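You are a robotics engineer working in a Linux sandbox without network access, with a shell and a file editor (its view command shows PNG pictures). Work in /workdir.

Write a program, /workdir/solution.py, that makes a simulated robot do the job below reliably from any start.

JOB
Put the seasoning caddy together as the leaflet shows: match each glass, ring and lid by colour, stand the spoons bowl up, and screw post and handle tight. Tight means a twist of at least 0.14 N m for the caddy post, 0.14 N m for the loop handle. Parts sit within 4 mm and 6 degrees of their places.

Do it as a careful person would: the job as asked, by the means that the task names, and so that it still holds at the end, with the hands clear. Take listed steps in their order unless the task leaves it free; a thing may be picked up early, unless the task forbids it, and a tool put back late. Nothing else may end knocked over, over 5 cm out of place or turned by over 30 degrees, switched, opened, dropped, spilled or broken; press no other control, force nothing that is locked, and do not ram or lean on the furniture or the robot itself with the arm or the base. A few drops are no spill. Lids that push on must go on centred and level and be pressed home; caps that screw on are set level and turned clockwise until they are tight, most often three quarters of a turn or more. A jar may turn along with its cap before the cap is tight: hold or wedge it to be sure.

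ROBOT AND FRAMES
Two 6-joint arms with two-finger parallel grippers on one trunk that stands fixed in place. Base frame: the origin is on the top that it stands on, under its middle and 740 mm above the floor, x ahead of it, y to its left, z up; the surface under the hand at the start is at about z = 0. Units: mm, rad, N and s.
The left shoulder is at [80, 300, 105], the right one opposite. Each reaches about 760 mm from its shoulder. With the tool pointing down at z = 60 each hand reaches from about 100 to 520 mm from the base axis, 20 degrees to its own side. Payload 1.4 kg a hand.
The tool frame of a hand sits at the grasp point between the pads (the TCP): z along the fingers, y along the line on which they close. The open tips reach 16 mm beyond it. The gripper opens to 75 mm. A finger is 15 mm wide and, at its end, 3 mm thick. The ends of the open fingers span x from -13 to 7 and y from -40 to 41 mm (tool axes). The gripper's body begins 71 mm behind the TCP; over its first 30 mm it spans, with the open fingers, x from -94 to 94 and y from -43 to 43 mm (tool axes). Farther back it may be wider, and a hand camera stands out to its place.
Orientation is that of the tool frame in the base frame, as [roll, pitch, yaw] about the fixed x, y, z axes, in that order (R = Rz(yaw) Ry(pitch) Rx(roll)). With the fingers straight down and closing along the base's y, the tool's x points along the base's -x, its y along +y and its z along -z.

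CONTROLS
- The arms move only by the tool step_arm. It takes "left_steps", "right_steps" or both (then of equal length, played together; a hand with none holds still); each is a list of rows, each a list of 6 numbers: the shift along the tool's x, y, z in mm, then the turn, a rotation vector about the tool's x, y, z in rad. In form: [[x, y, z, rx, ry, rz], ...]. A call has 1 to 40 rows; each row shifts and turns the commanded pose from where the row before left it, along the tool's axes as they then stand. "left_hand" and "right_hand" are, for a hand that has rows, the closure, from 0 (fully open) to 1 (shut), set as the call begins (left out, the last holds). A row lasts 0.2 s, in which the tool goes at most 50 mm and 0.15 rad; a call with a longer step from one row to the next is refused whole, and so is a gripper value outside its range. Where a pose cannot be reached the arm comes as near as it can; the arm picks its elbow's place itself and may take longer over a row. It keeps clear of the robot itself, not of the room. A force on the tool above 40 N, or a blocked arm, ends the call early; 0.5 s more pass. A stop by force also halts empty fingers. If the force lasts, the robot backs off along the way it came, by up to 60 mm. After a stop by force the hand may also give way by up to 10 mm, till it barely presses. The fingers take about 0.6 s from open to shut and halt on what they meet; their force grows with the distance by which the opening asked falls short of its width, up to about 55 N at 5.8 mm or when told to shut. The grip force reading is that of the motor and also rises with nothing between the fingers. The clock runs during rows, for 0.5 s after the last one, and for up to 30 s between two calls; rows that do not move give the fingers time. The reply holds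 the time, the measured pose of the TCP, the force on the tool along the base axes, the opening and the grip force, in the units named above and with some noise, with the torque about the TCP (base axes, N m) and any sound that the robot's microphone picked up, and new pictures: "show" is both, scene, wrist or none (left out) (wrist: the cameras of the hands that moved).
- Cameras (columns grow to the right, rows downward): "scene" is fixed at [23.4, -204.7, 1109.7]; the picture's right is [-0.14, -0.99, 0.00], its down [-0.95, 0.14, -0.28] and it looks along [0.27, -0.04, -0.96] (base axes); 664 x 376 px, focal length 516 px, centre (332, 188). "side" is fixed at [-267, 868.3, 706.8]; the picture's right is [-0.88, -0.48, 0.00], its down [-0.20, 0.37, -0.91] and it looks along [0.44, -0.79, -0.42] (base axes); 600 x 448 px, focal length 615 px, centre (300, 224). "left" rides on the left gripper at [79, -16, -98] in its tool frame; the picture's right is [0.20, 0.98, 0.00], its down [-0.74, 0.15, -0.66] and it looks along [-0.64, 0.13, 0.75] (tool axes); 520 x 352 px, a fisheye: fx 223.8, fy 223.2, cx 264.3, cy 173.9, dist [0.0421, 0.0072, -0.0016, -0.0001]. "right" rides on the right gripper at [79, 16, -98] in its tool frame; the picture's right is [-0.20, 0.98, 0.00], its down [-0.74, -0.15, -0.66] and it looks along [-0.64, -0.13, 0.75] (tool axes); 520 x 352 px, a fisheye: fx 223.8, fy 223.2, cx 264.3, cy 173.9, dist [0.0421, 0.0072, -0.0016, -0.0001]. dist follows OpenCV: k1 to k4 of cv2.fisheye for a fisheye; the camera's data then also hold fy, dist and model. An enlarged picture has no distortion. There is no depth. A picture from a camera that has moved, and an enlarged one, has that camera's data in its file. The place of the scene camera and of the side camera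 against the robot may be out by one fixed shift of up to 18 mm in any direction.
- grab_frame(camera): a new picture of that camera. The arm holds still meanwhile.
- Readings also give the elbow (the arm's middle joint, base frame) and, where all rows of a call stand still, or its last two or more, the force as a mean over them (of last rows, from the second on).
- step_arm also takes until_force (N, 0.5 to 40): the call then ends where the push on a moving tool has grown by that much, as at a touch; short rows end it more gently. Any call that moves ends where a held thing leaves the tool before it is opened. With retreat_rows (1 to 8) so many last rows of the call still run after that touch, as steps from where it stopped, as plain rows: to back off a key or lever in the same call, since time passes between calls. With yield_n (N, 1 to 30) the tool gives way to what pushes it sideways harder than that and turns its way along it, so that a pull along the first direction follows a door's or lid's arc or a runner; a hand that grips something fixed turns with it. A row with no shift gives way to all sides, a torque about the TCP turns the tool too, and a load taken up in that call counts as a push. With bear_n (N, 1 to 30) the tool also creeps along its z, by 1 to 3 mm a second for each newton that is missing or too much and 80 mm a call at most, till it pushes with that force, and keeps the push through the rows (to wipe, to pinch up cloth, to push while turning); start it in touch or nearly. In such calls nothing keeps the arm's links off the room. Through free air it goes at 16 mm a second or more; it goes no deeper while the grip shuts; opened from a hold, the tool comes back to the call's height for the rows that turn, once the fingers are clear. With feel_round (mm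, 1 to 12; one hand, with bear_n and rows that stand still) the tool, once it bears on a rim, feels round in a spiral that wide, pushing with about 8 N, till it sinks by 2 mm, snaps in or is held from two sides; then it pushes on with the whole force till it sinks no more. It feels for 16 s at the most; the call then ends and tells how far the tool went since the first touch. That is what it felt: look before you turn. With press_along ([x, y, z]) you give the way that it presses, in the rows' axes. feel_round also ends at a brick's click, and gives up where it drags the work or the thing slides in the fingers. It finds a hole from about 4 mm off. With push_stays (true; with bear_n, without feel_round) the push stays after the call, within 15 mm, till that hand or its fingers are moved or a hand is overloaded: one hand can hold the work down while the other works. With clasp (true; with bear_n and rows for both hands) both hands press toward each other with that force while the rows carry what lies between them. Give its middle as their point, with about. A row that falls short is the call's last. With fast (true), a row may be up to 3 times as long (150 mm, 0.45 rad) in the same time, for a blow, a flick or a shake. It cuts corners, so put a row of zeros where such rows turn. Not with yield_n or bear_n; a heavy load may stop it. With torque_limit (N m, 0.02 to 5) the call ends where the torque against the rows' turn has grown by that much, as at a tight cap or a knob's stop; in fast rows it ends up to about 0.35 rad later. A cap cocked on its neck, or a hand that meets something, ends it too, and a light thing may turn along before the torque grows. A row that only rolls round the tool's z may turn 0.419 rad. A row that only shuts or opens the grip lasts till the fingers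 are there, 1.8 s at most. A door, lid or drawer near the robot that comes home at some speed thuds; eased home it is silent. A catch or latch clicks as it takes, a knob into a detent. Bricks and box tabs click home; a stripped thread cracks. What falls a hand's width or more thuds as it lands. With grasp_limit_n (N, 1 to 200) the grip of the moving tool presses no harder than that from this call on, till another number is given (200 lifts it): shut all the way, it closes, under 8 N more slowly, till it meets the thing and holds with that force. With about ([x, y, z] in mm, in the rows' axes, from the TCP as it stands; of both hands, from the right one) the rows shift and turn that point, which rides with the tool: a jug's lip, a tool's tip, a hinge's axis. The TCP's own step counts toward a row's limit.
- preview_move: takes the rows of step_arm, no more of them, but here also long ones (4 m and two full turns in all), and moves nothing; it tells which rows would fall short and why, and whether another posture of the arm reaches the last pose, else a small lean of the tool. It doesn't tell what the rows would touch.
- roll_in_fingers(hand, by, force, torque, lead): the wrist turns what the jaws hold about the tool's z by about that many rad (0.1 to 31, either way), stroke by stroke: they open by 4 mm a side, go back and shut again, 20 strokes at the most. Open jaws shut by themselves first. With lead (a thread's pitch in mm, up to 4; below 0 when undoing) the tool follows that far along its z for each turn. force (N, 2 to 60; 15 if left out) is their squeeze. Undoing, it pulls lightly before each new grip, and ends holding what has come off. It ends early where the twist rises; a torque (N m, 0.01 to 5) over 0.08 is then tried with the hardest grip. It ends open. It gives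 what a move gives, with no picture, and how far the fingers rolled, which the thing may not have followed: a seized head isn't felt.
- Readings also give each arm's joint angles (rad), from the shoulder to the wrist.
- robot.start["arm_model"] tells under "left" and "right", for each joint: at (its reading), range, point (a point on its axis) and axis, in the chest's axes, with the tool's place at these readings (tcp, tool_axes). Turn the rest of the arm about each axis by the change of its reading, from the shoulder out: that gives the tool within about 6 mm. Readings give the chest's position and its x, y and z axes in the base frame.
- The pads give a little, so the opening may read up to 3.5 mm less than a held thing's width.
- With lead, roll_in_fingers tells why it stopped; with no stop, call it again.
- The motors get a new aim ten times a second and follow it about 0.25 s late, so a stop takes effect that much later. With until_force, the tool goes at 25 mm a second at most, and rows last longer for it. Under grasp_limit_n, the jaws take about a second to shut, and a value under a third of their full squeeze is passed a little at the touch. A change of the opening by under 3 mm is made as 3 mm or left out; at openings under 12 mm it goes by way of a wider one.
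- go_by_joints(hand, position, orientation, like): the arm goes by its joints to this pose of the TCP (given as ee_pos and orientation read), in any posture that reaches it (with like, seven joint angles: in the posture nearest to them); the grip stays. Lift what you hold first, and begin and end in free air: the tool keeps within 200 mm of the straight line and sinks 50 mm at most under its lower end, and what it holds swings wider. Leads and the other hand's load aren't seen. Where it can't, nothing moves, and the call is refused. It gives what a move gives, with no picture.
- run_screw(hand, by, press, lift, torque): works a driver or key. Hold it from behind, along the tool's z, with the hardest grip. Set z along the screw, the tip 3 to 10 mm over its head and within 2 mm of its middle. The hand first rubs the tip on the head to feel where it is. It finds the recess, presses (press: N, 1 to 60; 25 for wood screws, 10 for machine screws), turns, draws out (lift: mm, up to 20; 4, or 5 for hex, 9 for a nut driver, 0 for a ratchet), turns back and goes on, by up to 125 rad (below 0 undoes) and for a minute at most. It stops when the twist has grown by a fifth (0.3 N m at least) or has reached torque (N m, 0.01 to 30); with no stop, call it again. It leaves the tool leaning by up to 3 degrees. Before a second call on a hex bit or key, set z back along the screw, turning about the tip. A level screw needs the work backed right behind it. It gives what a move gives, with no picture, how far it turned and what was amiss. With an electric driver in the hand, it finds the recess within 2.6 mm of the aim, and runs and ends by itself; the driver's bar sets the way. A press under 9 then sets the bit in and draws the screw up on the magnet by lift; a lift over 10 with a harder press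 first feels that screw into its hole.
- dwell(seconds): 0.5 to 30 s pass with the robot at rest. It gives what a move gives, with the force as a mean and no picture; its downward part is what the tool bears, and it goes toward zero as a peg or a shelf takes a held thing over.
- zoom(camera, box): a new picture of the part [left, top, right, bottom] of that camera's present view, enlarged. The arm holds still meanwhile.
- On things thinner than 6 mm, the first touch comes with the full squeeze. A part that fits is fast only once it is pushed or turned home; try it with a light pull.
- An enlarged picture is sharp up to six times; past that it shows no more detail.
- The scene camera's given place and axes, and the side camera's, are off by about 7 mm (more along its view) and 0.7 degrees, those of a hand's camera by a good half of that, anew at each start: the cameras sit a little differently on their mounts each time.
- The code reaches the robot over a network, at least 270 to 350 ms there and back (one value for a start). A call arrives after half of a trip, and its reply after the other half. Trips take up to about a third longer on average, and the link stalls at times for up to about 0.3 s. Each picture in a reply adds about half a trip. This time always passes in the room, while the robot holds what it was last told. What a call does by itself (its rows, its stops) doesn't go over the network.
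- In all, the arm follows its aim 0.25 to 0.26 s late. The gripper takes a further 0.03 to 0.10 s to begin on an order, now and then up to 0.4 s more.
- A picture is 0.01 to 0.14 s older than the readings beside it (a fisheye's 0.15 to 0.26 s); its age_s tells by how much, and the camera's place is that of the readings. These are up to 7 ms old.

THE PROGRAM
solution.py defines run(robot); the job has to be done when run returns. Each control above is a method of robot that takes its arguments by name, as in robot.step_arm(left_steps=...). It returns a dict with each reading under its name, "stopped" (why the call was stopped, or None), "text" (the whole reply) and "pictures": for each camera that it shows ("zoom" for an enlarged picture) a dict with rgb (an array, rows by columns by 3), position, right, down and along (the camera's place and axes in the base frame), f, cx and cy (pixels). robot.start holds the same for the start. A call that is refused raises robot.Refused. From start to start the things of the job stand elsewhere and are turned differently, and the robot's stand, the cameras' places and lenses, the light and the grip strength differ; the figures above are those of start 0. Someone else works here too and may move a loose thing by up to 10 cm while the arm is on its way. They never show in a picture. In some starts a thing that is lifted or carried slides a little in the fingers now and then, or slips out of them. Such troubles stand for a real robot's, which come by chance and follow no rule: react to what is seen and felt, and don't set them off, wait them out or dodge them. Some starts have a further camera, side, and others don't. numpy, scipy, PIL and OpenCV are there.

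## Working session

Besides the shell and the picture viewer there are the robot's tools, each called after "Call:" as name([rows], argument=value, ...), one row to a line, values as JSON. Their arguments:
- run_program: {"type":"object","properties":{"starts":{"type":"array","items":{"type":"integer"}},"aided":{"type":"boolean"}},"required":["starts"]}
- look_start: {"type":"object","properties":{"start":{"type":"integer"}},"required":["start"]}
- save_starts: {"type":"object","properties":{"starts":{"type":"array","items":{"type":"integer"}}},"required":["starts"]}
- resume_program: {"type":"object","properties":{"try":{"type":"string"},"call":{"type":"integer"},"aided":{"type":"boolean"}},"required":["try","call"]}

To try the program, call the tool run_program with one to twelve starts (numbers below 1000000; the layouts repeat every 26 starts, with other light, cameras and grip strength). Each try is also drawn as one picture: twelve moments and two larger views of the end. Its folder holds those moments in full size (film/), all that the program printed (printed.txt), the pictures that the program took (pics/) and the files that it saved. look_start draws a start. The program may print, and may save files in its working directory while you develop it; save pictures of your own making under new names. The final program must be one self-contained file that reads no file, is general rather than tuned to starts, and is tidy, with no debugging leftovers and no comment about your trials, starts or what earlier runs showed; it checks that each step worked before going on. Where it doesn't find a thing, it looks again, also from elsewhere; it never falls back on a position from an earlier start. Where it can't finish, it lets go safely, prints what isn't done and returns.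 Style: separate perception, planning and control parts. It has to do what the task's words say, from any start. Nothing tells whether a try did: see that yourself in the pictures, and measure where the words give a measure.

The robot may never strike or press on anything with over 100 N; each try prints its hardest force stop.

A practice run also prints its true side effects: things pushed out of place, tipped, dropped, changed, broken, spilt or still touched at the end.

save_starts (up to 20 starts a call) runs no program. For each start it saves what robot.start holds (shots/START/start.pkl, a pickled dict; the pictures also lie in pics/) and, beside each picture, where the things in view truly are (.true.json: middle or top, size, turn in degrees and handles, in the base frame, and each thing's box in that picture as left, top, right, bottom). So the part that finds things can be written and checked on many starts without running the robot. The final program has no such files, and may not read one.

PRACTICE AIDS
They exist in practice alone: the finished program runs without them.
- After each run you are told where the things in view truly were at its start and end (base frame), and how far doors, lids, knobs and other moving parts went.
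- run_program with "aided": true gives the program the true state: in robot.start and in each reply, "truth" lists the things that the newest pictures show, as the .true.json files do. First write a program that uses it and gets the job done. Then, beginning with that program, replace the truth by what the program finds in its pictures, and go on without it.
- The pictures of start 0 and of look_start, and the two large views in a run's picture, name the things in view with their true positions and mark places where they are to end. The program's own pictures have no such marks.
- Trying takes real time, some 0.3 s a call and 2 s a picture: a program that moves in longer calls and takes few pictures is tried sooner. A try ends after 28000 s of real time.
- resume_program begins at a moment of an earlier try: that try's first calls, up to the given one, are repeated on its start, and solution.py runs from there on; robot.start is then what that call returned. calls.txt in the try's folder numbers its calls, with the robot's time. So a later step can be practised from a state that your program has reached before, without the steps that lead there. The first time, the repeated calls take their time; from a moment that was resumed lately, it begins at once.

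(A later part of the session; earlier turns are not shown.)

```bash
cd /workdir && cat src/10_geometry.py src/20_shapes.py
```

```text
"""Assembles the seasoning caddy: ring frame, post, glasses, lids, loop handle, spoons.

Perception  fits 3-D models of the parts to picture edges and keeps one joint estimate of the
            parts' poses and of the errors of arms and cameras.
Planning    chooses arm, grasp and path by reach and clearance.
Control     moves the soft arms accurately, grips, presses and turns.
Job         goes through the leaflet's steps and checks each of them.

Units are mm, rad, N and N m. Poses are 4 x 4 matrices in the base frame.
"""
import copy
import itertools
import math
from dataclasses import dataclass, field

import cv2
import numpy as np
from scipy.spatial import ConvexHull
from scipy.spatial.transform import Rotation

# ======================================================================================
# Geometry and kinematics
# ======================================================================================

DEG = math.pi / 180
HANDS = ("left", "right")


class Trouble(Exception):
    """A step did not work out; the message says what was seen or felt."""


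def norm(vectors):
    return np.linalg.norm(vectors, axis=-1)


def unit(vectors):
    return vectors / (norm(vectors)[..., None] + 1e-12)


def wrap(angle, period=2 * math.pi):
    return (angle + period / 2) % period - period / 2


def shift(x=0.0, y=0.0, z=0.0):
    pose = np.tile(np.eye(4), np.broadcast(x, y, z).shape + (1, 1))
    pose[..., 0, 3], pose[..., 1, 3], pose[..., 2, 3] = x, y, z
    return pose


def turn(axis, angle):
    """Rotation about the axis "x", "y" or "z"; the angle may be an array."""
    i, j = {"x": (1, 2), "y": (2, 0), "z": (0, 1)}[axis]
    pose = np.tile(np.eye(4), np.shape(angle) + (1, 1))
    pose[..., i, i] = pose[..., j, j] = np.cos(angle)
    pose[..., j, i] = np.sin(angle)
    pose[..., i, j] = -np.sin(angle)
    return pose


def twist(step):
    """Pose of a six-number step: a shift, then a rotation vector."""
    step = np.asarray(step, float)
    pose = shift(step[..., 0], step[..., 1], step[..., 2])
    pose[..., :3, :3] = Rotation.from_rotvec(step[..., 3:]).as_matrix()
    return pose


def inverse(pose):
    return np.linalg.inv(pose)


def step_between(start, end):
    """The six-number step, in the axes of start, that leads to end."""
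    relative = inverse(start) @ end
    return np.r_[relative[:3, 3], Rotation.from_matrix(relative[:3, :3]).as_rotvec()]


def blend(start, end, share):
    return start @ twist(step_between(start, end) * share)


def apply(pose, points):
    return np.asarray(points, float) @ np.swapaxes(pose[..., :3, :3], -1, -2) + (
        pose[:3, 3] if pose.ndim == 2 else pose[..., None, :3, 3])


def adjoint(pose):
    """Carries a small step from the pose's own axes to those of its parent."""
    matrix = np.kron(np.eye(2), pose[:3, :3])
    matrix[:3, 3:] = np.cross(pose[:3, 3], pose[:3, :3], axisb=0, axisc=0)
    return matrix


def bearing_of(vector):
    return math.atan2(vector[1], vector[0])


def yaw_of(pose):
    return bearing_of(pose[:3, 0])


def slant_of(pose):
    """Angle between the pose's z axis and the vertical."""
    return math.acos(np.clip(pose[2, 2], -1, 1))


def is_lying(pose):
    return slant_of(pose) > 14 * DEG


POINTING_DOWN = np.diag([-1.0, 1.0, -1.0, 1.0])


def attitude(heading, tilt=0.0, lean=0.0):
    """Tool orientation. Heading runs from the camera to the fingers, tilt swings the fingers
    that way from straight down, and lean swings them sideways."""
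    return turn("z", heading) @ turn("y", -np.asarray(tilt)) @ turn("x", lean) @ POINTING_DOWN


class Kinematics:
    """One six-joint arm: swivel, shoulder, elbow, wrist pitch, wrist lean and roll."""

    UPPER_ARM, FOREARM, WRIST = 264.0, np.array([245.0, 0.0, 60.0]), 74.0
    TOOL = shift(-44.0, 0.0, -166.3) @ POINTING_DOWN
    LOW = np.array([-2.583, -1.536, 0.59, -1.536, 0.035, -2.059])
    HIGH = np.array([3.019, 2.059, 3.054, 1.536, 3.107, 2.059])

    def __init__(self, hand):
        self.sign = -1 if hand == "left" else 1
        self.base = np.array([60.0, -300.0 * self.sign, 105.0])

    def links(self, joints):
        """Poses at the six joints and, last, of the tool."""
        q = np.moveaxis(np.asarray(joints, float), -1, 0)
        steps = (shift(*self.base) @ turn("z", self.sign * q[0]),
                 shift(20.0) @ turn("y", q[1]),
                 shift(z=self.UPPER_ARM) @ turn("y", q[2] - math.pi / 2),
                 shift(*self.FOREARM) @ turn("y", q[3] - math.pi / 2),
                 shift(z=-self.WRIST) @ turn("x", -self.sign * (q[4] - math.pi / 2)),
                 turn("z", -self.sign * q[5]),
                 self.TOOL)
        return list(itertools.accumulate(steps, np.matmul))

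    def tool(self, joints):
        return self.links(joints)[-1]

    def axes(self, joints):
        """A point on each joint's axis, the axes' directions, and the tool pose."""
        links = self.links(joints)
        directions = [self.sign * links[0][:3, 2], *(link[:3, 1] for link in links[1:4]),
                      -self.sign * links[4][:3, 0], -self.sign * links[5][:3, 2]]
        return np.array([link[:3, 3] for link in links[:6]]), np.array(directions), links[6]

    def joints(self, tool, longest=515.0):
        """Joint angles for tool poses. A wrist farther from the shoulder than longest is drawn in."""
        wrist = tool @ inverse(self.TOOL)
        x, y, z = np.moveaxis(wrist[..., :3, 3] - self.base, -1, 0)
        swivel = np.arctan2(y, x)
        rest = turn("z", -swivel) @ wrist
        pitch = np.arctan2(rest[..., 0, 2], rest[..., 2, 2])
        lean = -np.arcsin(np.clip(rest[..., 1, 2], -1, 1))
        roll = np.arctan2(rest[..., 1, 0], rest[..., 1, 1])
        out = np.hypot(x, y) - 20.0 + self.WRIST * np.sin(pitch)
        up = z + self.WRIST * np.cos(pitch)
        out, up = np.array([out, up]) * np.minimum(1, longest / np.hypot(out, up))
        span, upper, fore = np.hypot(out, up), self.UPPER_ARM, norm(self.FOREARM)
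        spread = np.arccos(np.clip((upper**2 + span**2 - fore**2) / (2 * upper * span), -1, 1))
        shoulder = np.arctan2(out, up) - spread
        forearm = math.atan2(self.FOREARM[2], self.FOREARM[0]) - np.arctan2(
            up - upper * np.cos(shoulder), out - upper * np.sin(shoulder))
        return np.stack([self.sign * swivel, shoulder, forearm - shoulder + math.pi / 2,
                         pitch - forearm + math.pi / 2, math.pi / 2 - self.sign * lean,
                         -self.sign * roll], axis=-1)

    def margin(self, joints):
        """How far the joints are from their nearest limit; the elbow's keeps it from straightening."""
        return np.minimum(joints - self.LOW, self.HIGH - joints).min(axis=-1)

    def limited(self, tool, margin):
        """Joint angles for tool poses, held back from their limits by a margin."""
        return np.clip(self.joints(tool, 508.0 - 50 * margin), self.LOW + margin, self.HIGH - margin)

    def weight_torques(self, joints, payload):
        """Torque of the arm's own weight and of a payload (kg) about each joint."""
        points, directions, tool = self.axes(joints)
        masses = np.array([1.2, 1.0, 0.45, 0.4, 0.8, payload])
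        centres = np.array([points[1:3].mean(0), points[2:4].mean(0), points[3], points[4],
                            apply(tool, [-35, 0, -100]), tool[:3, 3]])
        return np.array([
            np.cross(centres[first:] - point, [0, 0, -0.00981]) @ direction @ masses[first:]
            for first, point, direction in zip((0, 0, 1, 2, 4, 4), points, directions)])

    def bearing(self, place):
        """Direction from the arm's base to a place."""
        return math.atan2(place[1] - self.base[1], place[0] - self.base[0])


KINEMATICS = {hand: Kinematics(hand) for hand in HANDS}


# ======================================================================================
# Models of the parts
# ======================================================================================

# Materials; from STEEL on their colour is too changeable to vouch for an edge.
(TABLE, WOOD, RED, GREEN, YELLOW, WHITE, HOLE, HAND,
 STEEL, CHILLI, SUGAR, VINEGAR, FISH_SAUCE, MIRROR) = MATERIALS = range(14)
GREYS = (WHITE, HOLE, HAND, STEEL, SUGAR, MIRROR)
COLOURS = {"red": RED, "white": WHITE, "green": GREEN, "yellow": YELLOW}
FILLINGS = {RED: CHILLI, WHITE: SUGAR, GREEN: VINEGAR, YELLOW: FISH_SAUCE}


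class Lathe:
    """A solid of revolution. The profile runs up the outside and holds (radius, height,
    material up to the next point); frame places the solid's axes in the part."""

    def __init__(self, profile, frame=np.eye(4), squash=1.0):
        self.rigid = frame
        self.frame = frame @ np.diag([1.0, squash, 1.0, 1.0])
        self.to_own = inverse(self.frame)
        corners = np.array([point[:2] for point in profile], float)
        self.start, self.end = corners[:-1], corners[1:]
        self.materials = np.array([point[2] for point in profile[:-1]])
        self.low, self.high = np.minimum(self.start, self.end), np.maximum(self.start, self.end)
        self.points, self.point_materials = self._surface()

    def cast(self, eye, rays):
        """Where each ray first meets the solid, in ray lengths, and the material there."""
        x, y, z = apply(self.to_own, eye)
        dx, dy, dz = (rays @ self.to_own[:3, :3].T).T[:, :, None]
        widening, rise = (self.end - self.start).T
        flat = np.abs(rise) < 1e-6
        slope = widening / np.where(flat, 1.0, rise)
        radius = self.start[:, 0] + slope * (z - self.start[:, 1])
        a = dx**2 + dy**2 - (slope * dz)**2
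        b = dx * x + dy * y - radius * slope * dz
        with np.errstate(all="ignore"):
            root = np.sqrt(b**2 - a * (x**2 + y**2 - radius**2))
            depth = (self.start[:, 1] - z) / dz
            reach = np.hypot(x + depth * dx, y + depth * dy)
            hit = flat & (depth > 0) & (reach >= self.low[:, 0]) & (reach <= self.high[:, 0])
            depth = np.where(hit, depth, np.inf)
            for other in ((-b - root) / a, (-b + root) / a):
                height = z + other * dz
                hit = ~flat & (other > 0) & (height >= self.low[:, 1]) & (height <= self.high[:, 1])
                depth = np.where(hit & (other < depth), other, depth)
        return depth.min(axis=1), self.materials[depth.argmin(axis=1)]

    def outline(self, eye, spacing):
        """Points and tangents of the lines that may show as edges from the eye."""
        eye = apply(self.to_own, eye)
        widening, rise = (self.end - self.start).T
        points, tangents = [], []
        for k, (radius, height) in enumerate(self.start):
            if radius > 0:
                angle = np.linspace(0, 2 * math.pi, max(12, int(6.3 * radius / spacing)), False)
                cos, sin = np.cos(angle), np.sin(angle)
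                facing = [rise[n] * (eye[0] * cos + eye[1] * sin - radius)
                          > widening[n] * (eye[2] - height) for n in (k - 1, k)]
                border = self.materials[k - 1] != self.materials[k]
                shows = (facing[0] != facing[1]) | (border & facing[0])
                points.append(np.c_[radius * cos, radius * sin, height + 0 * cos][shows])
                tangents.append(np.c_[-sin, cos, 0 * cos][shows])
            if abs(rise[k]) > 1e-6:
                slope = widening[k] / rise[k]
                cosine = (radius + slope * (eye[2] - height)) / (norm(eye[:2]) + 1e-9)
                count = round(abs(rise[k]) / spacing) if abs(cosine) < 1 else 0
                for side in (-1, 1) if count else ():
                    angle = math.atan2(eye[1], eye[0]) + side * math.acos(cosine)
                    out = np.array([math.cos(angle), math.sin(angle), 0.0])
                    along = slope * out + [0, 0, 1]
                    points.append(radius * out + [0, 0, height]
                                  + np.outer((np.arange(count) + 0.5) / count * rise[k], along))
                    tangents.append(np.tile(along, (count, 1)))
        return apply(self.frame, np.vstack(points)), np.vstack(tangents) @ self.frame[:3, :3].T

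    def _surface(self):
        """Points spread over the surface, and their materials."""
        points, materials = [], []
        for start, end, material in zip(self.start, self.end, self.materials):
            count = math.ceil(norm(end - start) / 12)
            for share in (np.arange(count) + 0.5) / count:
                radius, height = start + share * (end - start)
                angle = np.linspace(0, 2 * math.pi, int(np.clip(radius / 1.8, 3, 16)), False)
                points += [(radius * math.cos(a), radius * math.sin(a), height) for a in angle]
                materials += [material] * len(angle)
        return apply(self.frame, points), np.array(materials)

    def grey_points(self):
        return self.points[np.isin(self.point_materials, GREYS)]

    def distance(self, points):
        """Distance to the solid, taken as a stack of full discs."""
        own = apply(inverse(self.rigid), points)
        radius, height = norm(own[:, :2])[:, None], own[:, 2:]
        walls = self.end[:, 1] > self.start[:, 1]
        out = radius - self.high[walls, 0]
        beyond = np.maximum(self.low[walls, 1] - height, height - self.high[walls, 1])
        return np.where((out > 0) & (beyond > 0), np.hypot(out, beyond),
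                        np.maximum(out, beyond)).min(axis=1)


class Block:
    """A convex solid of one material, given by its corners."""

    def __init__(self, corners, material):
        self.corners, self.material = np.array(corners, float), material
        hull = ConvexHull(self.corners)
        self.planes, self.faces = hull.equations, hull.simplices
        self.creases = [(face, other, *np.intersect1d(self.faces[face], self.faces[other]))
                        for face, others in enumerate(hull.neighbors)
                        for other in others if other > face]
        shares = np.array([(a, b, 9 - a - b) for a in (1, 4, 7) for b in (1, 4, 7) if a + b < 9])
        self.points = (shares / 9 @ self.corners[self.faces]).reshape(-1, 3)
        self.point_materials = np.full(len(self.points), material)

    def cast(self, eye, rays):
        closing = rays @ self.planes[:, :3].T
        with np.errstate(all="ignore"):
            depth = -(self.planes @ np.r_[eye, 1]) / closing
        enter = np.where(closing < 0, depth, 0).max(axis=1)
        leave = np.where(closing > 0, depth, np.inf).min(axis=1)
        return np.where(enter < leave, enter, np.inf), np.full(len(rays), self.material)

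    def outline(self, eye, spacing):
        facing = self.planes @ np.r_[eye, 1] > 0
        points, tangents = [np.empty((0, 3))], [np.empty((0, 3))]
        for face, other, first, last in self.creases:
            if facing[face] != facing[other]:
                along = self.corners[last] - self.corners[first]
                count = math.ceil(norm(along) / spacing)
                points.append(self.corners[first]
                              + np.outer((np.arange(count) + 0.5) / count, along))
                tangents.append(np.tile(unit(along), (count, 1)))
        return np.vstack(points), np.vstack(tangents)

    def grey_points(self):
        return self.corners if self.material in GREYS else self.corners[:0]

    def distance(self, points):
        return (points @ self.planes[:, :3].T + self.planes[:, 3]).max(axis=1)


class Shape:
    """A rigid part made of several solids."""

    def __init__(self, *solids):
        self.solids = solids
        self.points = np.vstack([solid.points for solid in solids])
        self.materials = np.concatenate([solid.point_materials for solid in solids])
        self.extent = np.vstack([self.points] + [s.corners for s in solids if isinstance(s, Block)])
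        self.centre = (self.extent.min(axis=0) + self.extent.max(axis=0)) / 2
        self.radius = norm(self.extent - self.centre).max() + 3

    def cast(self, eye, rays):
        depth, material = np.full(len(rays), np.inf), np.full(len(rays), TABLE)
        near = np.flatnonzero(norm(np.cross(unit(rays), self.centre - eye)) < self.radius)
        for solid in self.solids if len(near) else ():
            own_depth, own_material = solid.cast(eye, rays[near])
            closer = own_depth < depth[near]
            depth[near[closer]], material[near[closer]] = own_depth[closer], own_material[closer]
        return depth, material

    def outline(self, eye, spacing):
        lines = [solid.outline(eye, spacing) for solid in self.solids]
        return (np.vstack(column) for column in zip(*lines))

    def distance(self, points):
        return np.min([solid.distance(points) for solid in self.solids], axis=0)


def box(length, width, height, material):
    return Block(list(itertools.product((-length / 2, length / 2), (-width / 2, width / 2),
                                        (0, height))), material)


def ring_solid(colour, place):
    corners = [(28.6, 24), (33, 24), (33, 36), (30.3, 36), (28.6, 34.3), (28.6, 24)]
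    return Lathe([(*corner, colour) for corner in corners], shift(*place))


def tube_solid(place):
    return Lathe([(0, 0, MIRROR), (10.5, 0, MIRROR), (10.5, 38, WHITE), (6.5, 38, WHITE),
                  (5, 36.3, HOLE), (5, 3, HOLE), (0, 3, HOLE)], shift(*place))


def glass_shape(colour):
    filling = FILLINGS[colour]
    return Shape(Lathe([(0, 8.2, filling), (22.4, 8.2, filling), (24.4, 57, filling),
                        (0, 57, filling)]),
                 Lathe([(26.9, 59.2, colour), (27.3, 59.2, colour), (27.3, 73.8, colour),
                        (26.9, 73.8, colour), (26.9, 59.2, colour)]))


def lid_shape(colour):
    corners = [(0, 0), (23, 0), (23, 7), (28.5, 7), (28.5, 10), (9.5, 16), (9.5, 27), (7.5, 29),
               (0, 29)]
    return Shape(Lathe([(*corner, colour) for corner in corners]))


def fingers_shape(opening):
    """Both fingers in tool axes, as slices that are each convex."""
    solids = []
    for side in (-1, 1):
        sections = [[(x, side * (opening / 2 + y), z)
                     for x, y in ((near, 0), (far, 0), (far, thin), (near, thick))]
                    for z, near, far, thick, thin in FINGER]
        solids += [Block(lower + upper, HAND) for lower, upper in zip(sections, sections[1:])]
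    return Shape(*solids)


def arm_shapes(hand, tool):
    """The links of an arm, roughly, in the base frame."""
    kinematics, cube = KINEMATICS[hand], np.array(list(itertools.product((-36, 36), repeat=3)))
    joints = [link[:3, 3] for link in kinematics.links(kinematics.joints(tool))[1:5]]
    ends = [kinematics.base * [1, 1, 0], *joints, *apply(tool, [(-30, 0, -30), (70, 0, -100)])]
    return [Shape(Block(np.vstack([a + cube, b + cube]), HAND)) for a, b in zip(ends, ends[1:])]


# Cross-sections of a finger: z, x of its camera side and far side, thickness at these two.
FINGER = ((16, 6.5, -6.4, 2.8, 2), (-8, 6.5, -23.6, 7, 2), (-34, 6.5, -42.5, 16.6, 2.5),
          (-56, 6.5, -92, 25, 8))
GRIP_POINT = np.array([1.0, 0.0, 13.0])
PALM = Shape(Block(list(itertools.product((-94, 8), (-62, 62), (-90, -54))), HAND))

FOOT_TOP, STUD_TOP, HUB_TOP, TUBE_TOP, RING_TOP = 16.0, 80.0, 52.0, 38.0, 36.0
GLASS_TOP, PLUG_DEPTH, POST_SHOULDER, POST_TOP, LOOP_CENTRE = 76.0, 7.0, 52.0, 64.0, 47.0
STAND_TOP, STAND_PLACE, RACK_TOP, RACK_FLOOR, TUBE_FLOOR = 12.0, 47.5, 32.0, 5.0, 3.0
RINGS = {"red": (33, 33), "white": (33, -33), "green": (-33, 33), "yellow": (-33, -33)}
TUBES = ((64, 0), (0, 64), (0, -64), (-64, 0))
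RACK_HOLES, THREAD_PITCH, THREAD_START = (-90, -30, 30, 90), 1.25, 5.0

FOOT = Shape(Lathe([(0, 0, WOOD), (86.8, 0, WOOD), (86.8, 13.6, WOOD), (84.3, FOOT_TOP, WOOD),
                    (3.9, FOOT_TOP, MIRROR), (3.9, 68, STEEL), (3.9, 79, STEEL),
                    (3, STUD_TOP, STEEL), (0, STUD_TOP, STEEL)]))
FRAME = Shape(*(ring_solid(COLOURS[colour], place) for colour, place in RINGS.items()),
              *(tube_solid(place) for place in TUBES),
              Lathe([(4.4, 0, MIRROR), (13.5, 0, MIRROR), (13.5, HUB_TOP, WHITE),
                     (4.4, HUB_TOP, HOLE), (4.4, 0, HOLE)]))
POST = Shape(Lathe([(0, 0, MIRROR), (10.85, 0, MIRROR), (10.85, 49.5, MIRROR),
                    (9.3, POST_SHOULDER, STEEL), (3.9, POST_SHOULDER, MIRROR), (3.9, 63, MIRROR),
                    (3, POST_TOP, STEEL), (0, POST_TOP, STEEL)]))
HANDLE = Shape(Lathe([(0, 0, MIRROR), (10.9, 0, MIRROR), (10.9, 14, STEEL), (6.9, 21, STEEL),
                      (0, 21, STEEL)]),
               Lathe([(24.4 + 4.5 * math.cos(a), 4.5 * math.sin(a), STEEL)
                      for a in np.linspace(0, 2 * math.pi, 17)],
                     shift(z=LOOP_CENTRE) @ turn("x", math.pi / 2), squash=1.02))
SPOON = Shape(Lathe([(0, 0, WOOD), (4.35, 0, WOOD), (4.35, 69, WOOD), (2, 70, MIRROR),
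                     (2, 85, MIRROR), (0, 85, MIRROR)]),
              Lathe([(11 * math.sin(a), 99.3 - 15.8 * math.cos(a), MIRROR)
                     for a in np.linspace(0, math.pi, 13)], squash=0.26))
STAND = Shape(box(178, 75, STAND_TOP, WOOD),
              *(Lathe([(0, 0, WOOD), (3.3, 0, WOOD), (3.3, 10, WOOD), (0, 10, WOOD)], shift(x, 0, STAND_TOP))
                for x in (-STAND_PLACE, STAND_PLACE)))
RACK = Shape(box(234, 60, RACK_TOP, WOOD))
LEAFLET = Shape(Block([(x + back, y, z) for x, z in ((0, 0), (147, 266)) for y in (-209, 209)
                       for back in (0, 3)], WHITE))
```

```bash
cd /workdir && cat src/30_vision.py
```

```text
# ======================================================================================
# Perception: pictures, and models fitted to their edges
# ======================================================================================

def soft(value, width):
    """Smooth step from 0 to 1 where the value passes zero."""
    return 0.5 + 0.5 * np.tanh(value / (2 * width))


def sample(image, pixels):
    pixels = np.asarray(pixels, np.float32) - 0.5
    return cv2.remap(image, pixels, None, cv2.INTER_LINEAR, borderMode=cv2.BORDER_REPLICATE)


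def colour_tones(rgb):
    """Redness, blueness and brightness, each as a logarithm."""
    red, green, blue = cv2.split(np.log(rgb + np.float32(8)))
    return np.dstack([red - green, blue - green, green])


def table_tone(rgb, otherwise=(-0.28, 0.0, 4.85)):
    """Colour tone of the blue-green table, which serves as the picture's white balance."""
    tones = colour_tones(rgb[::3, ::3].astype(np.float32)).reshape(-1, 3)
    table = tones[(tones[:, 0] < -0.12) & (tones[:, 0] > -0.6) & (np.abs(tones[:, 1]) < 0.17)]
    return np.median(table, axis=0) if len(table) > 0.06 * len(tones) else np.array(otherwise)


def material_maps(rgb, table):
    """For each material, how well each pixel's colour fits it."""
    red, blue, bright = cv2.split((colour_tones(rgb) - table).astype(np.float32))
    maps = np.zeros((len(MATERIALS),) + red.shape, np.float32)
    grey = soft(red - 0.12, 0.03) * soft(0.44 - red, 0.04) * soft(0.16 - np.abs(blue), 0.04)
    maps[TABLE] = soft(0.13 - np.abs(red), 0.03) * soft(0.15 - np.abs(blue), 0.04)
    maps[WOOD] = (soft(red - 0.33, 0.04) * soft(1.05 - red, 0.06) * soft(-blue - 0.1, 0.03)
                  * soft(blue + 0.58, 0.05))
    maps[RED] = soft(red - 0.7, 0.1) * soft(blue + 0.2, 0.05)
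    maps[GREEN] = soft(0.05 - red, 0.05) * soft(-blue - 0.22, 0.05)
    maps[YELLOW] = soft(red - 0.2, 0.05) * soft(-blue - 0.55, 0.07) * soft(0.8 - red, 0.06)
    maps[WHITE] = maps[STEEL] = maps[SUGAR] = grey * soft(bright - 0.12, 0.07)
    maps[CHILLI] = soft(red - 0.55, 0.05) * soft(-blue - 0.31, 0.03) * soft(-bright - 0.15, 0.07)
    maps[VINEGAR] = soft(0.33 - red, 0.04) * soft(red + 0.15, 0.06) * soft(-blue - 0.2, 0.04)
    maps[FISH_SAUCE] = (soft(red - 0.34, 0.02) * soft(1.0 - red, 0.06) * soft(blue + 0.31, 0.03)
                        * soft(-bright, 0.07))
    maps[HOLE] = soft(-bright - 0.75, 0.1)
    maps[HAND] = grey * soft(-bright, 0.07)
    return maps


class Lens:
    """Pinhole or fisheye projection from camera axes to pixels."""

    def __init__(self, focal, centre, size, distortion=None):
        self.focal, self.centre = np.array(focal, float), np.array(centre, float)
        self.size, self.distortion = np.array(size), distortion

    @classmethod
    def of(cls, picture):
        return cls((picture["f"], picture.get("fy", picture["f"])), (picture["cx"], picture["cy"]),
                   picture["rgb"].shape[1::-1], picture.get("dist"))

    def project(self, points):
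        if self.distortion is None:
            return points[..., :2] / np.maximum(points[..., 2:], 1e-3) * self.focal + self.centre
        across = norm(points[..., :2]) + 1e-9
        angle = np.arctan2(across, points[..., 2])
        bent = angle * np.polyval([*self.distortion[::-1], 1], angle**2)
        return points[..., :2] * (bent / across)[..., None] * self.focal + self.centre

    def shows(self, pixels, border=3):
        return ((pixels > border) & (pixels < self.size - border)).all(axis=-1)


class View:
    """A picture, prepared for finding edges between materials. table is the table's colour tone,
    up the vertical in camera axes, and settled holds whatever has been brought up to date with it."""

    def __init__(self, rgb, lens, table, up):
        self.rgb, self.lens, self.table, self.up, self.settled = rgb, lens, table, up, set()
        self.smooth = cv2.GaussianBlur(rgb.astype(np.float32), (0, 0), 0.8)
        self.stack = np.vstack(material_maps(self.smooth, table))

    def reduced(self, factor):
        if factor == 1:
            return self
        rgb = cv2.resize(self.rgb, None, fx=1 / factor, fy=1 / factor, interpolation=cv2.INTER_AREA)
        lens = Lens(self.lens.focal / factor, self.lens.centre / factor, rgb.shape[1::-1],
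                    self.lens.distortion)
        return View(rgb, lens, self.table, self.up)

    @property
    def maps(self):
        return self.stack.reshape(len(MATERIALS), *self.rgb.shape[:2])

    def _cover(self, mask, points):
        """Clears a mask within the outline of points in camera axes."""
        if len(points) > 2 and points[:, 2].min() > 20:
            cv2.fillConvexPoly(mask, cv2.convexHull(self.lens.project(points).astype(np.int32)), 0)

    def without(self, scene, clutter=0.0):
        """A copy for seeking, blind to the clutter and to these (shape, pose in camera axes) pairs.
        It takes for possible metal all that is not table and, on those things, all unexpected grey."""
        free, coloured = np.ones((2, *self.rgb.shape[:2]), np.float32) - clutter
        for shape, pose in scene:
            self._cover(free, apply(pose, shape.extent + 3 * unit(shape.extent - shape.centre)))
            for solid in shape.solids:
                self._cover(coloured, apply(pose, solid.grey_points()))
        maps = self.maps * free
        grey = (self.maps[WHITE] + self.maps[HAND]) * cv2.erode(coloured, np.ones((9, 9)))
        maps[MIRROR] = maps[STEEL] = np.maximum(free - maps[TABLE], grey * (1 - free))
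        view = copy.copy(self)
        view.stack = np.vstack(maps)
        return view

    def likeness(self, materials, pixels):
        """How much the pixels (one row for each material given) look like that material."""
        pixels = np.clip(pixels, 1, self.lens.size - 1)
        pixels[..., 1] += materials[:, None] * self.lens.size[1]
        return sample(self.stack, pixels)

    def evidence(self, edges, pixels, reach):
        """Colour contrast across the edges at the pixels (a row for each edge), and the
        agreement, from 0 to 1, of the colours on its two sides with the model."""
        normal = edges.normals[:, None].astype(np.float32)
        pixels = pixels.astype(np.float32)
        contrast = norm(sample(self.smooth, pixels + reach * normal)
                        - sample(self.smooth, pixels - reach * normal))
        before, after = pixels - 2.5 * normal, pixels + 2.5 * normal
        inner = self.likeness(edges.inner, before) * (1 - self.likeness(edges.inner, after))
        outer = self.likeness(edges.outer, after) * (1 - self.likeness(edges.outer, before))
        vague = ((edges.inner >= STEEL) | (edges.inner == edges.outer))[:, None]
        trust = np.where(vague | (edges.outer != TABLE)[:, None], 0.7, 0.25)
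        agreement = np.maximum(np.maximum(inner, trust * outer), np.where(vague, 0.3, 0.03))
        return contrast, agreement * self.lens.shows(pixels)


def paste_tile(mosaic, lens, picture):
    """Draws an enlarged picture into a mosaic of the same camera, at the mosaic's brightness."""
    own = Lens.of(picture)
    scale = lens.focal / own.focal
    matrix = np.c_[np.diag(scale), lens.centre - 0.5 - scale * (own.centre - 0.5)]
    size = tuple(int(side) for side in lens.size)
    tile = cv2.warpAffine(picture["rgb"], matrix, size, borderMode=cv2.BORDER_REPLICATE)
    inside = cv2.warpAffine(np.ones(own.size[::-1], np.float32), matrix, size) > 0.99
    gain = np.median(mosaic[inside]) / max(np.median(tile[inside]), 1)
    mosaic[inside] = np.clip(tile[inside] * gain, 0, 255)


@dataclass
class Edges:
    """Points on a part's visible edges, with the materials on their two sides."""
    points: np.ndarray
    pixels: np.ndarray
    normals: np.ndarray
    inner: np.ndarray
    outer: np.ndarray


def cast_rays(scene, rays):
    """Nearest hit of camera rays on (shape, pose in camera axes) pairs."""
    depth, material = np.full(len(rays), np.inf), np.full(len(rays), TABLE)
    for shape, pose in scene:
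        own_depth, own_material = shape.cast(-pose[:3, 3] @ pose[:3, :3], rays @ pose[:3, :3])
        material = np.where(own_depth < depth, own_material, material)
        depth = np.minimum(depth, own_depth)
    return depth, material


def visible_edges(view, shape, pose, scene, spacing=4.0):
    """The edges that a part at this pose (camera axes) shows among the other things. Seen from
    above, the underside of bare metal mirrors the table and shows none."""
    lens = view.lens
    pixel_size = norm(apply(pose, shape.centre)) / lens.focal[0]
    points, tangents = shape.outline(inverse(pose)[:3, 3], spacing * pixel_size)
    rays = apply(pose, points)
    inside = lens.shows(lens.project(rays)) & (rays[:, 2] > 0)
    points, rays, tangents = points[inside], rays[inside], tangents[inside] @ pose[:3, :3].T
    aside = unit(np.cross(tangents, rays)) * norm(rays)[:, None] / lens.focal[0]
    level = 1 - 0.7 / norm(rays)
    (depth_a, material_a), (depth_b, material_b) = (
        cast_rays([(shape, pose)], rays + sign * aside) for sign in (1, -1))
    flip = depth_a < depth_b
    aside[flip] *= -1
    inner, outer = np.where(flip, material_a, material_b), np.where(flip, material_b, material_a)
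    far = np.maximum(depth_a, depth_b)
    keep = np.flatnonzero((far > level) & (inner != outer))
    behind, background = cast_rays(scene, rays[keep] + 2 * aside[keep])
    outer[keep] = np.where(behind < far[keep], background, outer[keep])
    covered = np.minimum(behind, cast_rays(scene, rays[keep] - 2 * aside[keep])[0])
    mirroring = (np.isin(inner, (STEEL, MIRROR)) & (outer == TABLE)
                 & (unit(aside) @ view.up < -0.4) & (unit(rays) @ view.up < -0.35))
    keep = keep[(covered > level[keep] - 3 / norm(rays[keep])) & ~mirroring[keep]]
    pixels = lens.project(rays[keep])
    normals = unit(lens.project(rays[keep] + 0.01 * tangents[keep]) - pixels) @ [[0, -1], [1, 0]]
    normals *= np.sign(((lens.project(rays[keep] + aside[keep]) - pixels) * normals).sum(1))[:, None]
    return Edges(points[keep], pixels, normals, inner[keep], outer[keep])


def edge_motion(lens, edges, pose):
    """How far each edge moves along its normal for a small step of the part."""
    moved = lens.project(apply(pose @ twist(np.eye(6) * 1e-4), edges.points))
    return ((moved - edges.pixels) * edges.normals).sum(axis=-1).T / 1e-4


@dataclass
class Fit:
    """What one picture says of a part's pose in camera axes.

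    quality is the share of the model's edges that were found. information and pull describe
    the measurement alone, as a Gaussian over steps from the fitted pose."""
    pose: np.ndarray
    quality: float = 0.0
    information: np.ndarray = None
    pull: np.ndarray = None


def rough_fit(view, shape, pose, covariance, scene):
    """Tries many poses drawn from the expected spread and closes in on the best one."""
    random = np.random.default_rng(0)
    root = np.linalg.cholesky(covariance)
    best = np.zeros((1, 6))
    for count, spread in ((5000, 1.5), (2000, 0.35), (1000, 0.12)):
        centre = pose @ twist(root @ best[0])
        edges = visible_edges(view, shape, centre, scene, spacing=3.0)
        if len(edges.points) < 8:
            return centre
        few = random.permutation(len(edges.points))[:110]
        edges = Edges(*(column[few] for column in vars(edges).values()))
        draws = best[random.integers(len(best), size=count)] + spread * random.normal(size=(count, 6))
        draws[:len(best)] = best
        pixels = view.lens.project(apply(pose @ twist(draws @ root.T), edges.points))
        contrast, agreement = view.evidence(edges, pixels.swapaxes(0, 1), 1.5)
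        score = (agreement * contrast / (contrast + 25)).mean(axis=0)
        best = draws[np.argsort(0.01 * score.max() * (draws**2).sum(axis=1) - score)[:12]]
    return pose @ twist(root @ best[0])


def match_edges(view, edges, tolerance):
    """Offset along its normal to the picture edge that suits each model edge, and its weight."""
    offsets = np.arange(-2.5 * tolerance - 1, 2.5 * tolerance + 1.01, 0.5)
    pixels = edges.pixels[:, None] + edges.normals[:, None] * offsets[:, None]
    contrast, agreement = view.evidence(edges, pixels, 0.5)
    before, here, after = contrast[:, :-2], contrast[:, 1:-1], contrast[:, 2:]
    peak = (here >= before) & (here > after)
    exact = offsets[1:-1] + 0.25 * peak * (before - after) / np.minimum(
        before - 2 * here + after, -1e-6)
    weight = peak * agreement[:, 1:-1] * here / (here + 12) * np.exp(-0.5 * (exact / tolerance)**2)
    rows, best = np.arange(len(weight)), weight.argmax(axis=1)
    return exact[rows, best], weight[rows, best]


def fit_shape(view, shape, expected, covariance, scene):
    """Fits a part's model to the picture, near its expected pose (camera axes).

    A seventh unknown swells the outline evenly, so that blur does not pass for nearness."""
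    edges = visible_edges(view, shape, expected, scene)
    if len(edges.points) < 12:
        return Fit(expected)
    motion = edge_motion(view.lens, edges, expected)
    spread = math.sqrt(np.einsum("ij,jk,ik->i", motion, covariance, motion).max())
    pose, tolerance = expected, max(2.0, 1.5 * spread)
    if spread > 3:
        size = shape.radius * view.lens.focal[0] / norm(apply(expected, shape.centre))
        factor = int(np.clip(min(size / 45, spread / 4), 1, 4))
        pose = rough_fit(view.reduced(factor), shape, expected, covariance, scene)
        tolerance = 2.0 + 1.5 * factor
    prior = np.zeros((7, 7))
    prior[:6, :6], prior[6, 6] = np.linalg.inv(covariance), 1 / 0.35**2
    for tolerance in np.geomspace(tolerance, 1.3, 3 + int(tolerance / 2.5)):
        edges = visible_edges(view, shape, pose, scene)
        if len(edges.points) < 12:
            return Fit(expected)
        offsets, weights = match_edges(view, edges, tolerance)
        motion = np.c_[edge_motion(view.lens, edges, pose), np.ones(len(offsets))]
        noise = (0.25 * tolerance)**2 * max(1.0, weights.sum() / 25)
        strayed, step = np.r_[step_between(expected, pose), 0], np.zeros(7)
        for _ in range(6):
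            misfit = offsets - motion @ step
            weighted = motion.T * weights / (1 + (misfit / (0.4 * tolerance))**2) / noise
            step = np.linalg.solve(weighted @ motion + prior, weighted @ offsets - prior @ strayed)
        pose = pose @ twist(step[:6])
    needed = np.where((edges.inner >= STEEL) | (edges.inner == edges.outer), 0.06, 0.1)
    quality = np.mean((weights > needed) & (np.abs(misfit) < 1.0))
    joint = weighted @ motion
    information = joint[:6, :6] - np.outer(joint[6, :6], joint[6, :6]) / (joint[6, 6] + prior[6, 6])
    return Fit(pose, quality, information, weighted[:6] @ (offsets - motion @ step))


def colour_agreement(view, shape, pose, scene):
    """How well the colours in the picture suit a part at this pose (camera axes), 0 to 1."""
    rays = apply(pose, shape.points)
    pixels = view.lens.project(rays)
    depth, materials = cast_rays([(shape, pose)], rays)
    seen = view.lens.shows(pixels) & (depth < cast_rays(scene, rays)[0]) & (materials != HOLE)
    return view.likeness(materials[seen], pixels[seen, None]).mean() if seen.any() else 0.0


def background_agreement(view, shape, pose, scene):
    """The share of a part's outline beside which the expected background shows, 0 to 1."""
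    edges = visible_edges(view, shape, pose, scene)
    plain = (edges.outer < WHITE) & ~np.isin(edges.outer, shape.materials)
    beside = edges.pixels + 8 * view.lens.focal[0] / norm(pose[:3, 3]) * edges.normals
    return view.likeness(edges.outer[plain], beside[plain, None]).mean() if plain.sum() > 12 else 0.0


def ground_heights(supports, places):
    """Height of the topmost support, a (shape, pose) pair, or else of the table at each place."""
    sky = 1e5
    depth = cast_rays([(shape, shift(z=-sky) @ pose) for shape, pose in supports],
                      places * [1, 1, 0] - [0, 0, sky])[0]
    return np.where(np.isfinite(depth), (1 - depth) * sky, 0.0)


def grid(x_range, y_range, stride):
    return np.mgrid[slice(*x_range, stride), slice(*y_range, stride), 0:1].reshape(3, -1).T


def colour_scores(view, camera, shape, rests, places):
    """How much better a part's colours suit it than its surroundings, for each rest pose (rows)
    moved to each place (columns)."""
    known = np.flatnonzero(shape.materials != HOLE)
    known = known[np.unique(np.round(shape.points[known] / 6), axis=0, return_index=True)[1]]
    known = known[np.resize(np.random.default_rng(0).permutation(len(known)), 48)]
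    to_camera, scores = inverse(camera), []
    offsets = np.array_split((places @ to_camera[:3, :3].T).astype(np.float32), len(places) // 20000 + 1)

    def likeness(points):
        points = apply(to_camera, points).astype(np.float32)[:, None]
        return np.concatenate([view.likeness(shape.materials[known], view.lens.project(points + part))
                               .mean(axis=0) for part in offsets])

    for rest in rests:
        core, centre = apply(rest, shape.points[known]), apply(rest, shape.centre)
        outward = unit((core - centre) * [1, 1, 0])
        extent = ((apply(rest, shape.points) - centre) @ outward.T).max(axis=0)
        halo = core + outward * (extent + 14 - ((core - centre) * outward).sum(axis=1))[:, None]
        scores.append(likeness(core) - 0.8 * likeness(halo))
    return np.array(scores)


def colour_candidates(view, camera, shape, rests, area, supports):
    """Poses at which the colours suit a part that rests in one of these ways on the table or on
    the supports, the likeliest first. The area is given by its ranges in x and y."""
    places = grid(*area, float(np.clip(shape.radius / 8, 4, 16)))
    places[:, 2] = ground_heights(supports, places)
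    places = places[view.lens.shows(view.lens.project(apply(inverse(camera), places)))]
    score = colour_scores(view, camera, shape, rests, places).max(axis=0) if len(places) else np.zeros(1)
    given = []
    while score.max() > 0.04:
        nearby = places[score.argmax()] + grid((-12, 13), (-12, 13), 2.0)
        fine = colour_scores(view, camera, shape, rests, nearby)
        rest, index = np.unravel_index(fine.argmax(), fine.shape)
        score[norm(places - places[score.argmax()]) < max(25.0, 0.5 * shape.radius)] = 0
        if all(norm(nearby[index] - other) > 12 for other in given):
            given.append(nearby[index])
            yield shift(*nearby[index]) @ rests[rest]
```

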